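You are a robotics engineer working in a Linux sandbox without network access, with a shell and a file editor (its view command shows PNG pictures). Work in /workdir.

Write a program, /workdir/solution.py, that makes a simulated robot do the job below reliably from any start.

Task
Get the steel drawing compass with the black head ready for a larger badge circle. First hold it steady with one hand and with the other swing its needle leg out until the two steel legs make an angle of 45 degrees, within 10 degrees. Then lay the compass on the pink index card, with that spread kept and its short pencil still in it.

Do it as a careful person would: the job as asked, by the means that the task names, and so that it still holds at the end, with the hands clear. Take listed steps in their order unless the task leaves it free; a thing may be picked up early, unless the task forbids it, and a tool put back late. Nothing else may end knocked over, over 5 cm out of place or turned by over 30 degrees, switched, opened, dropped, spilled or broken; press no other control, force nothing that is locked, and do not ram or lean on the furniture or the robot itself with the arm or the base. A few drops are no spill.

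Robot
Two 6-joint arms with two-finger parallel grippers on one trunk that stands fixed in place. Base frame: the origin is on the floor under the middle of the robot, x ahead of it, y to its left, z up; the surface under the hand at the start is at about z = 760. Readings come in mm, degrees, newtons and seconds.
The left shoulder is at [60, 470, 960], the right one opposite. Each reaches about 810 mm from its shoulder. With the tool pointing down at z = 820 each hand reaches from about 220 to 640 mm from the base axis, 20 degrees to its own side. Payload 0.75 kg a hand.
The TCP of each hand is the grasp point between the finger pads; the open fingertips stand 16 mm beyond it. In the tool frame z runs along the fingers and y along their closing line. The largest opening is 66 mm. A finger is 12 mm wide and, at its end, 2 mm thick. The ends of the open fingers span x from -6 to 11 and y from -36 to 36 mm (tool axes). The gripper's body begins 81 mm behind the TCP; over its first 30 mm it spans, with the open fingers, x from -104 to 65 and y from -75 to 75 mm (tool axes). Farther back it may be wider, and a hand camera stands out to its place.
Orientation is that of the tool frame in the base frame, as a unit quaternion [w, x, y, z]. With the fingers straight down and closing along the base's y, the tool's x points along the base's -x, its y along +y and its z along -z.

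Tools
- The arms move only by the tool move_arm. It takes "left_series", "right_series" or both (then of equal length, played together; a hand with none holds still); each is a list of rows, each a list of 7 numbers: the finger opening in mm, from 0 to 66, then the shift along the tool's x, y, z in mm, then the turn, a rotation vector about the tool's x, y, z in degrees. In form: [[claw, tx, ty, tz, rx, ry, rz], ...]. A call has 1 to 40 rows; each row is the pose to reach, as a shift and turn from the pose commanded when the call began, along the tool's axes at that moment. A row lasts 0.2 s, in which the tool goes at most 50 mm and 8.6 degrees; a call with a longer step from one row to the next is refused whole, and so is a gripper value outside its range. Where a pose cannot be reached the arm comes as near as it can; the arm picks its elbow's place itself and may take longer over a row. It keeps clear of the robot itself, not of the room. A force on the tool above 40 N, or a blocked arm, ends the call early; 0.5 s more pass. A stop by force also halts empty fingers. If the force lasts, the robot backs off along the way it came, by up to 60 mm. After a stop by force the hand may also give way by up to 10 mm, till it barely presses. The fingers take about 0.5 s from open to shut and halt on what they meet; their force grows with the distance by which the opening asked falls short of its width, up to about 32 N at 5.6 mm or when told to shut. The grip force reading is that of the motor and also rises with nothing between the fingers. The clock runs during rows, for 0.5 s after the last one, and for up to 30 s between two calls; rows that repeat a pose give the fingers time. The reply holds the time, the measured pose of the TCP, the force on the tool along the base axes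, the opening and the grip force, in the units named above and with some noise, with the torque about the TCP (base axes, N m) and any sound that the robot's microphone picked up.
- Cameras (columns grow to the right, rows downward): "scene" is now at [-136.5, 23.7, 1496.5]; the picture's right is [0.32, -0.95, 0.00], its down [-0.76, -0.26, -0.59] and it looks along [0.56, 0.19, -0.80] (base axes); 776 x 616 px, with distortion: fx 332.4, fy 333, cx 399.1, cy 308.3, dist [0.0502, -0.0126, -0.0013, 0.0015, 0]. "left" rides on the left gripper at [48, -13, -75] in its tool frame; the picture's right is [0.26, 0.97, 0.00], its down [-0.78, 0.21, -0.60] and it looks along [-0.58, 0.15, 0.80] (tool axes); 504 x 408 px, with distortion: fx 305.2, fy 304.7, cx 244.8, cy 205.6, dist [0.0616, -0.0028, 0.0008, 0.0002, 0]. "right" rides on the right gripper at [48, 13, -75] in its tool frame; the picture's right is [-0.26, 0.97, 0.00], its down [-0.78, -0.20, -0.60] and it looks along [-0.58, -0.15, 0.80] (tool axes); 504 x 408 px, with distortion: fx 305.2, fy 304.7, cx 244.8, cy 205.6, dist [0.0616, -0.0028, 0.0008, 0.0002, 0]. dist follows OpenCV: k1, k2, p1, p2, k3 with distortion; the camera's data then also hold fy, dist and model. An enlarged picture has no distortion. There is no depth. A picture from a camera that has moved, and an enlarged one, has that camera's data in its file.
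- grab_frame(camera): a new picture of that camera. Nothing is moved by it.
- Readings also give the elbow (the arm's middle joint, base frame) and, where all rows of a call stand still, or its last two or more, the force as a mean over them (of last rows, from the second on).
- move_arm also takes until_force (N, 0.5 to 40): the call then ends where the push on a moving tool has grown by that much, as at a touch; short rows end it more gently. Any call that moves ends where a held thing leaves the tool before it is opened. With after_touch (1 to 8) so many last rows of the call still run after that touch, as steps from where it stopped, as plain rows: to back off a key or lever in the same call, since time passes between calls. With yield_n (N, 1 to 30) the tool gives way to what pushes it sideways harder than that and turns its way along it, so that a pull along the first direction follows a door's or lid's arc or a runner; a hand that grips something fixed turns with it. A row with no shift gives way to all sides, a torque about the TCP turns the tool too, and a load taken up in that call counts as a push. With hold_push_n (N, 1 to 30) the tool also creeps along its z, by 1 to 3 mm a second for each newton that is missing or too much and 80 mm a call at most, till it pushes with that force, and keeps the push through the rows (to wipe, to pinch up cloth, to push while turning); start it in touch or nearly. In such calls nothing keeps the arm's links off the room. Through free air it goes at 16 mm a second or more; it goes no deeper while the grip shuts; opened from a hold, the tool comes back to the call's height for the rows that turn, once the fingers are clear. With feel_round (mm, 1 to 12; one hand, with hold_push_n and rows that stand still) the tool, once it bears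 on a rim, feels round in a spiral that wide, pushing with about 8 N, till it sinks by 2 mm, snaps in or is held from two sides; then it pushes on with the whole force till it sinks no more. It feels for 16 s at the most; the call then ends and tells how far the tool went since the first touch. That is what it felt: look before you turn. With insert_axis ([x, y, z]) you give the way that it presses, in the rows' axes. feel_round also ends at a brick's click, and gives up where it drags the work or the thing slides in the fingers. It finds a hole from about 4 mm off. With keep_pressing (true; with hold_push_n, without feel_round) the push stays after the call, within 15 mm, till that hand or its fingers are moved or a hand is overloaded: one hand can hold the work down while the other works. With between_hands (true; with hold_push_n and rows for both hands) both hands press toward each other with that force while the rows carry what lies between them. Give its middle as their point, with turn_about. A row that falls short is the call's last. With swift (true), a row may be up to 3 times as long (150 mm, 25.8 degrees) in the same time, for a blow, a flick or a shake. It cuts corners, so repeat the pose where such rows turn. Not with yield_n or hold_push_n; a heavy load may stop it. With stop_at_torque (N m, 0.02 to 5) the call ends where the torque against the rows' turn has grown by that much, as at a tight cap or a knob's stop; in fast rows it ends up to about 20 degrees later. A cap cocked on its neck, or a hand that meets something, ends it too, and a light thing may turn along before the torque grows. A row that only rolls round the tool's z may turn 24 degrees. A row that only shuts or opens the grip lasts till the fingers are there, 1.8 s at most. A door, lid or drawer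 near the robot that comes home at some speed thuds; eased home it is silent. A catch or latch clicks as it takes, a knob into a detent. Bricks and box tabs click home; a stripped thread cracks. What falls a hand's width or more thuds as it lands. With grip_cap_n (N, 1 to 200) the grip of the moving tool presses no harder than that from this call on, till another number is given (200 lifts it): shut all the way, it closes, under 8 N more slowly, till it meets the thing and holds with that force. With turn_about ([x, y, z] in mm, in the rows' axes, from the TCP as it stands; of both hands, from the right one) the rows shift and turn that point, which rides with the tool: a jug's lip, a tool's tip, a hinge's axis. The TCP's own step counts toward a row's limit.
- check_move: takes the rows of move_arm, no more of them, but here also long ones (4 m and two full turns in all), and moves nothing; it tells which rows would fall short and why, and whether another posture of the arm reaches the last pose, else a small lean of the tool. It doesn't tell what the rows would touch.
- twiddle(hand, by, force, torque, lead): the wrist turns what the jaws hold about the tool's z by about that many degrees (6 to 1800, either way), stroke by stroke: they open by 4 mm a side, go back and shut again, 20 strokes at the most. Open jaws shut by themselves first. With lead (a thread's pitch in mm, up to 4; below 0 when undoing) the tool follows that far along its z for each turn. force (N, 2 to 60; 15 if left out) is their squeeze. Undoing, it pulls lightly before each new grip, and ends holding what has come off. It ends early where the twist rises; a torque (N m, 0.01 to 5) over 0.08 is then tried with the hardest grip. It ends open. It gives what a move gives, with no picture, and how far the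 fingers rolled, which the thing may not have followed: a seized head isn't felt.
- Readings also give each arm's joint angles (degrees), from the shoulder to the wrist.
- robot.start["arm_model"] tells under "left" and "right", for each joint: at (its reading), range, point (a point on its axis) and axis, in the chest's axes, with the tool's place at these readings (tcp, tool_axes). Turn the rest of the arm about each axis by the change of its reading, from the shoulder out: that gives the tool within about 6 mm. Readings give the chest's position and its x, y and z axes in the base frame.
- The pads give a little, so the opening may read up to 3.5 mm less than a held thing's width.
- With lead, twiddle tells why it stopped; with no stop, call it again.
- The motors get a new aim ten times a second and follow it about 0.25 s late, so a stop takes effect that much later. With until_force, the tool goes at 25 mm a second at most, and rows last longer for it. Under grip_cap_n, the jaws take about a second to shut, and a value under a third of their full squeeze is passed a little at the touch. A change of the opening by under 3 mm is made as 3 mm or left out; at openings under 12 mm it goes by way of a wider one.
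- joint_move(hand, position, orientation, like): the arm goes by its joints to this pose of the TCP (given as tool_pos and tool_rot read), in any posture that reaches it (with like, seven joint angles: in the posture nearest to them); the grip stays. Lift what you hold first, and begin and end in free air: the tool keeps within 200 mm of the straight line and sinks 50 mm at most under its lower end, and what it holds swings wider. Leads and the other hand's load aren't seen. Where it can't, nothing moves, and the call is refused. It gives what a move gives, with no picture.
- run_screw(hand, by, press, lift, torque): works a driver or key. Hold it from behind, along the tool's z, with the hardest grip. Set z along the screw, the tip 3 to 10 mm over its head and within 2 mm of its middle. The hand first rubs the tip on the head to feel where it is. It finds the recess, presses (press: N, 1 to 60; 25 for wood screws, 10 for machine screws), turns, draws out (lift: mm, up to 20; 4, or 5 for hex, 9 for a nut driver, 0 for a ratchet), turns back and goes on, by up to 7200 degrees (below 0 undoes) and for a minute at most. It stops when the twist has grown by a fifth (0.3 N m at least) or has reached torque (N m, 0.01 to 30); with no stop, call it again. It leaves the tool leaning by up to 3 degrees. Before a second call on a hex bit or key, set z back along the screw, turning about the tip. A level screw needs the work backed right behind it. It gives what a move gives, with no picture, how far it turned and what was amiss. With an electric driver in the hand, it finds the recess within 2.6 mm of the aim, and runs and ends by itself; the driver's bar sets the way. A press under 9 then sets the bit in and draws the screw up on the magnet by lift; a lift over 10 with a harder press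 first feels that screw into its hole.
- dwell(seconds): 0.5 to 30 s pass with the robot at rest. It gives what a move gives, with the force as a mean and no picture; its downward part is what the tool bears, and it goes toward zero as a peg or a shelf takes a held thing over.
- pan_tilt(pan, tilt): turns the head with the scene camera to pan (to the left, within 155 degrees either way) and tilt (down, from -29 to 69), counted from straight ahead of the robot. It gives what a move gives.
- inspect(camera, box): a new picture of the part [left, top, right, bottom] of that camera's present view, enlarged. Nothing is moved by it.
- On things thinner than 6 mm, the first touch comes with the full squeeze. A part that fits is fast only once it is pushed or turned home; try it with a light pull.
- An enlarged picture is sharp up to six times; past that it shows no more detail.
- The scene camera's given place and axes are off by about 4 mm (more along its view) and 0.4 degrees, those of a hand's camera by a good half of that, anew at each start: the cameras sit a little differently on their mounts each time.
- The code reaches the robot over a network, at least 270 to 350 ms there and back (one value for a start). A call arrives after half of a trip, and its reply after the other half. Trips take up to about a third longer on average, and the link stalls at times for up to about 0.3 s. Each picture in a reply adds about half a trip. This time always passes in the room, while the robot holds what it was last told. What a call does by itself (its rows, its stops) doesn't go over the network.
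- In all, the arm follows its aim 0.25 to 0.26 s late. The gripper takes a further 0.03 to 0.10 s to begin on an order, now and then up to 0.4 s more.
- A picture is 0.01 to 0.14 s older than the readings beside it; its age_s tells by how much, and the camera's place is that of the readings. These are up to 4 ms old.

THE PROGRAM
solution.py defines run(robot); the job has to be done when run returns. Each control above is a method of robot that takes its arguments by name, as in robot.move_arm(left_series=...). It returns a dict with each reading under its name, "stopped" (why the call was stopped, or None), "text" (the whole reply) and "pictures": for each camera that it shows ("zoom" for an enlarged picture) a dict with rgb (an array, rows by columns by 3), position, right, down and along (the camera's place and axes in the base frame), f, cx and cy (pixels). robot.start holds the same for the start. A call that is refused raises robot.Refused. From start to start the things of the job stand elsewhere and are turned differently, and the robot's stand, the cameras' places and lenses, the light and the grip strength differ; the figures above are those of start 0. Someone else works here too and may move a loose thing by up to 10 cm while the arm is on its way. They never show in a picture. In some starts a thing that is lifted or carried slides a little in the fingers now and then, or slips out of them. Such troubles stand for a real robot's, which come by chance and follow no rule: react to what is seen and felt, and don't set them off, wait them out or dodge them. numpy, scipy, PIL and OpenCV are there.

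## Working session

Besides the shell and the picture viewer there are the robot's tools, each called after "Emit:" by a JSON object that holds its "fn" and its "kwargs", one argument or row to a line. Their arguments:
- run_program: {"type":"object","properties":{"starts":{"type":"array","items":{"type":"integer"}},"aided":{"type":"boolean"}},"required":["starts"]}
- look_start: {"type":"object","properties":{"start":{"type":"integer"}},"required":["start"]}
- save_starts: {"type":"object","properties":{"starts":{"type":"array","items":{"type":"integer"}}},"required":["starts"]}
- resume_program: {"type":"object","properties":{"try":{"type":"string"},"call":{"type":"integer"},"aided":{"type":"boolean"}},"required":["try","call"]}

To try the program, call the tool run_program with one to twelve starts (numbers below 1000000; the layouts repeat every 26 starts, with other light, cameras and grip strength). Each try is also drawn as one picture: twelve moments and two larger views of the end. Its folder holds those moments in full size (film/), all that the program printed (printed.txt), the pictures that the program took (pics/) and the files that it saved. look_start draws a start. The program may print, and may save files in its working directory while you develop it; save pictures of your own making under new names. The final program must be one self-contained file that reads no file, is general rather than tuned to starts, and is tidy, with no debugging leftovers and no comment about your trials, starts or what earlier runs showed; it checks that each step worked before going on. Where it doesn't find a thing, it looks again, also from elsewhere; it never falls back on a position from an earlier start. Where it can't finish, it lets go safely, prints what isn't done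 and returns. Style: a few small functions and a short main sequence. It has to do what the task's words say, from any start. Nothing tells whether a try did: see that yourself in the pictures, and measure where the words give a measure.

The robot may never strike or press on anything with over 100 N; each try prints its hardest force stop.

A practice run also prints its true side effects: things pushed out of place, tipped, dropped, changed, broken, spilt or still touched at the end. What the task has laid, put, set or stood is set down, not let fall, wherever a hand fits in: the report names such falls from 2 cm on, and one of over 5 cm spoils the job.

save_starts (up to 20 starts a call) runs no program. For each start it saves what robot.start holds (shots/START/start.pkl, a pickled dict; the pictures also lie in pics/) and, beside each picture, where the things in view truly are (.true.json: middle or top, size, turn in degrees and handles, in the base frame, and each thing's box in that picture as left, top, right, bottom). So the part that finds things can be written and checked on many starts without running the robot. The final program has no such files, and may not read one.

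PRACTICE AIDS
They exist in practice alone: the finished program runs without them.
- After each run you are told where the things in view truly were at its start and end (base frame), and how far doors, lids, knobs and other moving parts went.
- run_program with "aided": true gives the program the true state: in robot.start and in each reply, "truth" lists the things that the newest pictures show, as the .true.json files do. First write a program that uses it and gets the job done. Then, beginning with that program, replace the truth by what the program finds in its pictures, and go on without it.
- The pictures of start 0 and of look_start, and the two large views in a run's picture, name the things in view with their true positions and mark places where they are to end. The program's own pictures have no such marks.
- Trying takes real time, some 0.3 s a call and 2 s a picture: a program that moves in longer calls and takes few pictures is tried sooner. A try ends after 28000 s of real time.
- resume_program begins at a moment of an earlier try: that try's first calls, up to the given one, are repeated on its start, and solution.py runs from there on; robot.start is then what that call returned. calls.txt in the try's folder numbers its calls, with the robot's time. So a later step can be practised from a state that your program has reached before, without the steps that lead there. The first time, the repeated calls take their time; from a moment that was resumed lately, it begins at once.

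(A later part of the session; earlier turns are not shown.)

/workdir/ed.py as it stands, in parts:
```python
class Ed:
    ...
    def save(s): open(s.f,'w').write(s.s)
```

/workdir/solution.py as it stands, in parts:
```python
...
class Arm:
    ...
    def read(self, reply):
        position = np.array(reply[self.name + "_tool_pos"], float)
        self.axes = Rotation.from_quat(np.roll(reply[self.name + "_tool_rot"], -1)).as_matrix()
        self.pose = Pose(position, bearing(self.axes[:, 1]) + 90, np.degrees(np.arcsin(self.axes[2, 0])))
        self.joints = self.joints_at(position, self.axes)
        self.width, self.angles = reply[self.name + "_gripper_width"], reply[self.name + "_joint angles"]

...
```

View /workdir/ends_040.png

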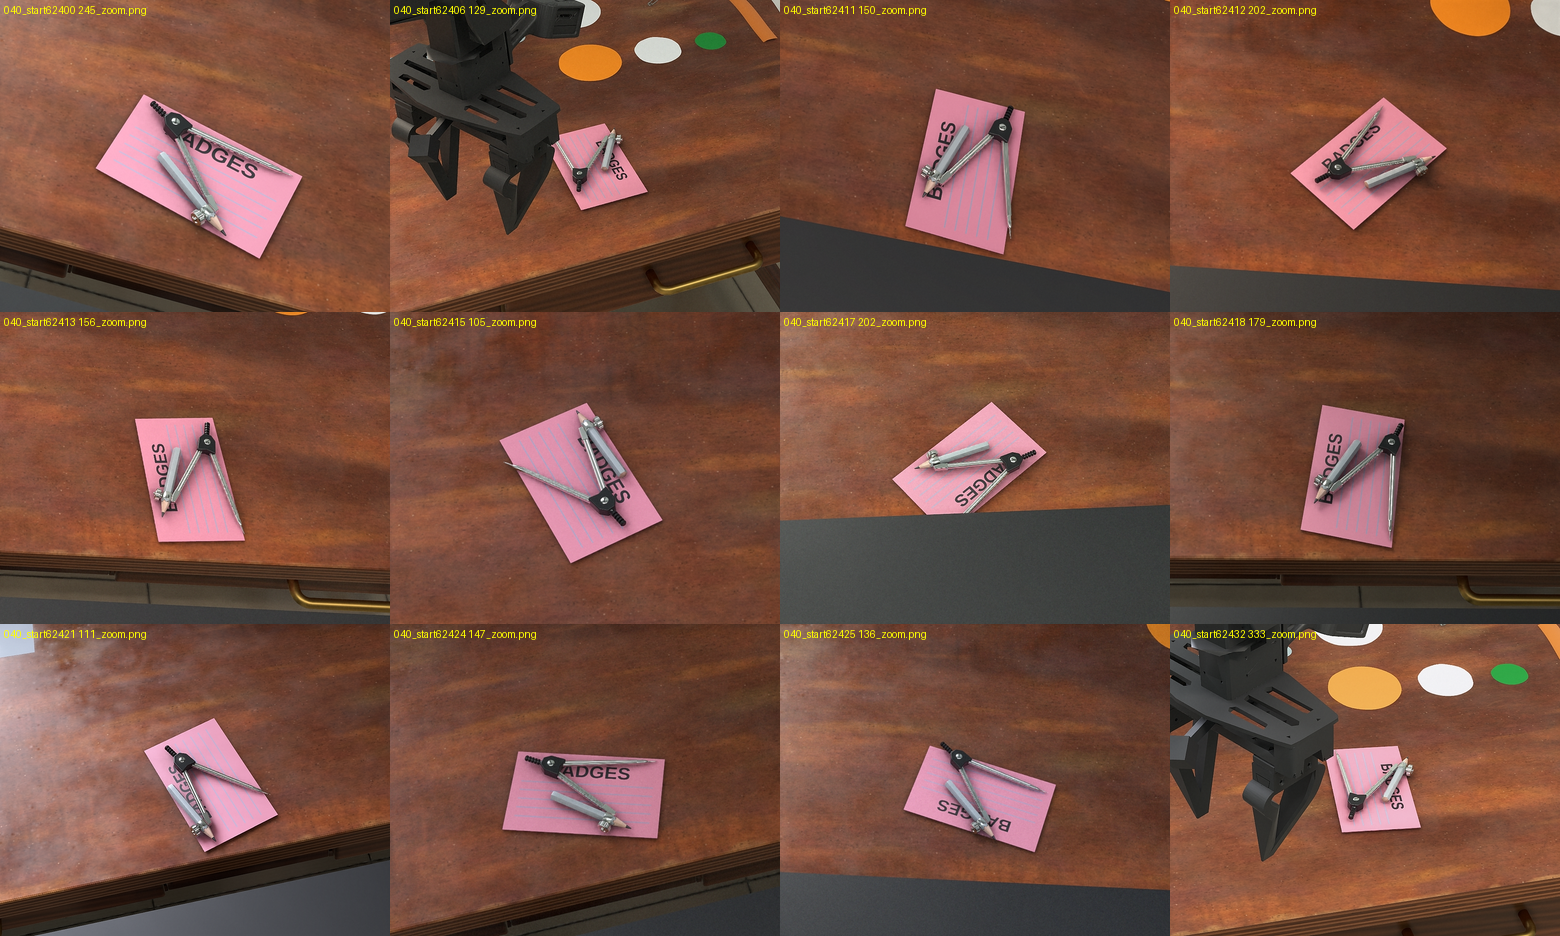

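View /workdir/look62432.png

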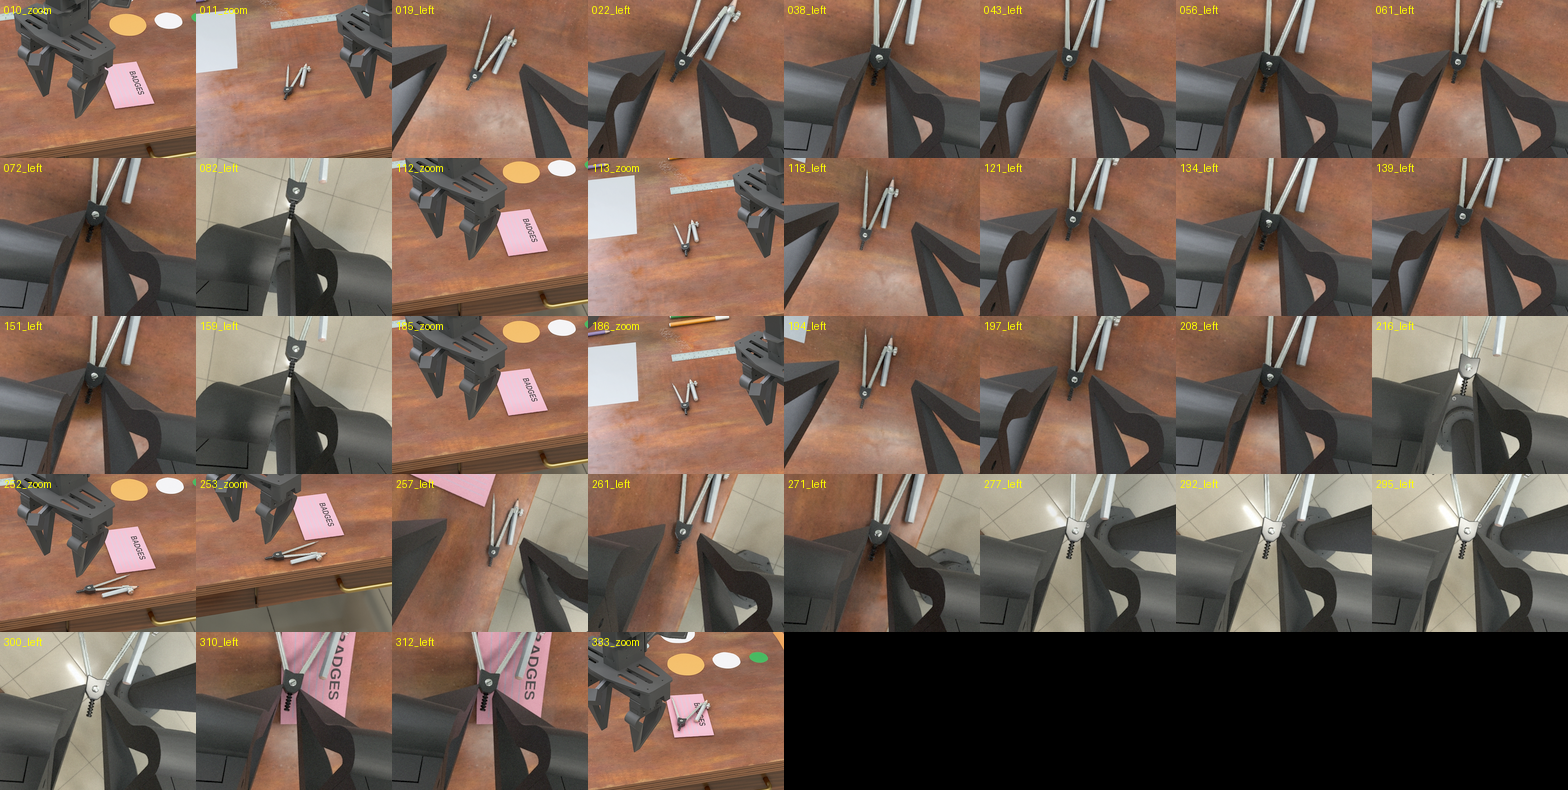

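```bash
cd /workdir && cp main.py solution.py; grep -A12 "== swing_leg call 54" runs/032_start31024/log.txt | cut -c1-190; grep -B6 "== swing_leg call 54" runs/032_start31024/log.txt | cut -c1-250; for d in runs/*; do s=${d##*start}; if [ $((10#$s % 26)) = 6 ] && [ -f $d/log.txt ]; then echo $d $(awk '/SEAT/{last=$3" "$5" w"$9} /== swing_leg/{printf "[%s -> ",last; f=1} f&&/SEAT|SETBACK/{printf "%s %s w%s] ",$3,$5,$9; f=0}' $d/log.txt); fi; done
```

```text
== swing_leg call 54 t 148.7
    55 154.4 ml [519.3  68.9 801.3] q [  45   46   74  -20   33 -144] F [-15  15   3] w 14.5  
    56 156.8 ml [ 344.8 -113.   801. ] q [  68   54   58  -18   42 -145] F [-11  25   3] w 14.1  
    57 158.0 ml [ 343.  -117.1  806.8] q [  68   54   56  -17   43 -147] F [ 0  0 -9] w 14.1  
  go left [ 342.6 -117.7  808.4] yaw -44.4 lean 30.0 err [ 0.4  0.6 -1.6] lag [0.1 0.  0.4 0.3 0.3 0.2] [-0.3 -2.8 -1.5 -0.  -0.5 -0.3]
  FIT 059_left piv [ 355.7 -131.6  790.3] h -41.1 up [-1.2 -1.6] s 20.6 | 1.00 0.00 1.00 1.00 0.00 0.93 0.75 0.44 | match d [-3.5  3.9  4.7]
  FIND [ 5.9 -7.  -4.7] guess piv [ 349.9 -124.7  795. ] h -44.9 up [-3.5 -0.1] s 20.1
  SEAT u 19.5 v 16.5 y 1.0 w 14.1 twist -3.2 pitch -0.0 roll 1.7 s 20.6
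  relay_pose left [505.4 412.5 783.1] yaw -44.3 lean 30.0
== put_down call 59 t 159.3
    60 166.1 ml [411.3 164.1 809.4] q [ 47  52  61 -15  94 -29] F [ 18 -19  -7] w 13.9  
    61 168.3 ml [400.8 239.9 810.9] q [34 44 76  0 90  0] F [ 18 -13  -7] w 13.9  
  go left [400.  240.  813.1] yaw 145.9 lean 30.0 err [ 0.8 -0.1 -2.2] lag [0.1 0.  0.5 0.3 0.3 0.2] [-0.3 -3.1 -1.5 -0.3 -0.2 -0.7]
  FIT 052_left piv [514.3 688.6 765.3] h 37.2 up [-0.3 -3.2] s 20.1 | 1.00 0.00 1.00 1.00 0.00 0.43 0.75 0.83 | match d [-0.6 -0.8 -0.6]
  FIND [ 1.6 -0.2  0.6] guess piv [512.7 688.8 764.7] h 38.4 up [-2.1 -1.3] s 20.0
  SEAT u 10.4 v 11.8 y 0.0 w 15.2 twist 0.6 pitch -2.5 roll 2.2 s 20.1
    53 147.7 ml [507.8 679.5 801. ] q [ -22   29  108  -26   16 -142] F [ -1   0 -10] w 15.2  
    54 148.7 ml [510.5 681.7 807.9] q [ -22   28  108  -28   16 -140] F [16  6 -8] w 15.2  
  go left [507.6 681.7 807.2] yaw 37.3 lean 30.1 err [2.9 0.  0.7] lag [ 0.1  0.2  0.4  0.3 -0.2 -1.7] [-0.1 -2.6 -0.5  1.4 -0.5 -0.3]
== swing_leg call 54 t 148.7
runs/012_start6
runs/013_start6
runs/014_start6 [3. 15.6] w-3.7 -> 6.4 17.8] w-1.8] [1.1 15. wpitch -> 1.7 15. wpitch]
runs/015_start32 [10.1 10.4 w15.5 -> 10.8 9.8 w15.5]
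runs/015_start58 [9.6 11.5 w15.5 -> 12.1 12.6 w15.1]
runs/019_start84 [7.0 10.6 w16.0 -> 7.6 11.3 w15.7]
runs/022_start7000 [10.9 10.7 w15.2 -> 11.8 9.1 w15.2]
runs/023_start7000 [10.0 11.4 w15.6 -> 10.5 10.3 w15.2]
runs/030_start31024
runs/031_start31024
runs/032_start31024 [10.4 11.8 w15.2 -> 19.5 16.5 w14.1] [9.6 10.4 w15.3 -> 9.9 10.4 w15.3]
```

```bash
cd /workdir && for r in runs/040_*; do echo -n "${r##*start}:$(( $(grep -c pan_tilt $r/calls.txt) - 1 )) "; done; echo; python - <<'E'
import glob,json,numpy as np,main as m
from PIL import Image
def load(p):
    d=json.load(open(p[:-4]+'.json')); d={k:(np.array(v) if isinstance(v,list) else v) for k,v in d.items()}
    d['rgb']=np.array(Image.open(p).convert('RGB')); return d
from PIL import ImageDraw
rows=[]
for s in (62400,62412,62417,62418):
    fs=[f for f in sorted(glob.glob(f'runs/040_start{s}/pics/*.png')) if ('left' in f or 'right' in f) and '000_' not in f]
    rows.append((s,fs))
W,H=62,72
n=max(len(f) for _,f in rows)
im=Image.new('RGB',(n*W,len(rows)*H))
for j,(s,fs) in enumerate(rows):
    for i,f in enumerate(fs):
        t=Image.open(f).convert('RGB').crop((175,60,330,240)).resize((W,H),Image.LANCZOS).point(lambda v:int(255*(v/255)**0.7))
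        ImageDraw.Draw(t).text((1,1),f.split('/')[-1][:5],fill=(255,255,0)); im.paste(t,(i*W,j*H))
im.save('look040.png'); print(im.size)
E
md5sum solution.py main_v8.py; grep -n "open(\|pickle\|truth\|debug\|start [0-9]\|imwrite\|save" solution.py; grep -n "print(" solution.py; awk 'length>120' solution.py | wc -l
```

```text
62400:2 62406:1 62411:2 62412:2 62413:2 62415:1 62417:2 62418:2 62421:1 62424:1 62425:1 62432:4 
(1488, 288)
d01387bfb6ce6cb5f6e559d383576221  solution.py
d01387bfb6ce6cb5f6e559d383576221  main_v8.py
802:            print("While clearing the hands:", trouble)
836:            print("Setback:", trouble)
839:        print("Not done:", what_is_left(desk))
841:        print(f"Done: the compass lies on the card, spread to {desk.compass.spread:.0f} degrees.")
0
```

View /workdir/look040.png

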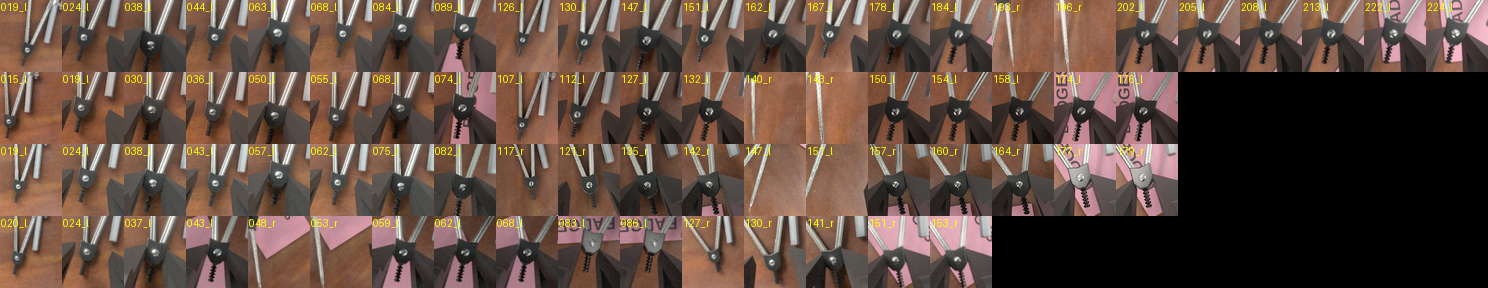

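```bash
cd /workdir && md5sum solution.py main_v8.py && python3 -c "import ast;t=ast.parse(open('solution.py').read());print('parses; has run:',any(getattr(n,'name','')=='run' for n in t.body))" && wc -l solution.py && grep -nE "open\(|pickle|truth|imwrite|imread|np\.load|np\.save" solution.py; echo "grep exit: $?"
```

```text
d01387bfb6ce6cb5f6e559d383576221  solution.py
d01387bfb6ce6cb5f6e559d383576221  main_v8.py
parses; has run: True
841 solution.py
grep exit: 1
```

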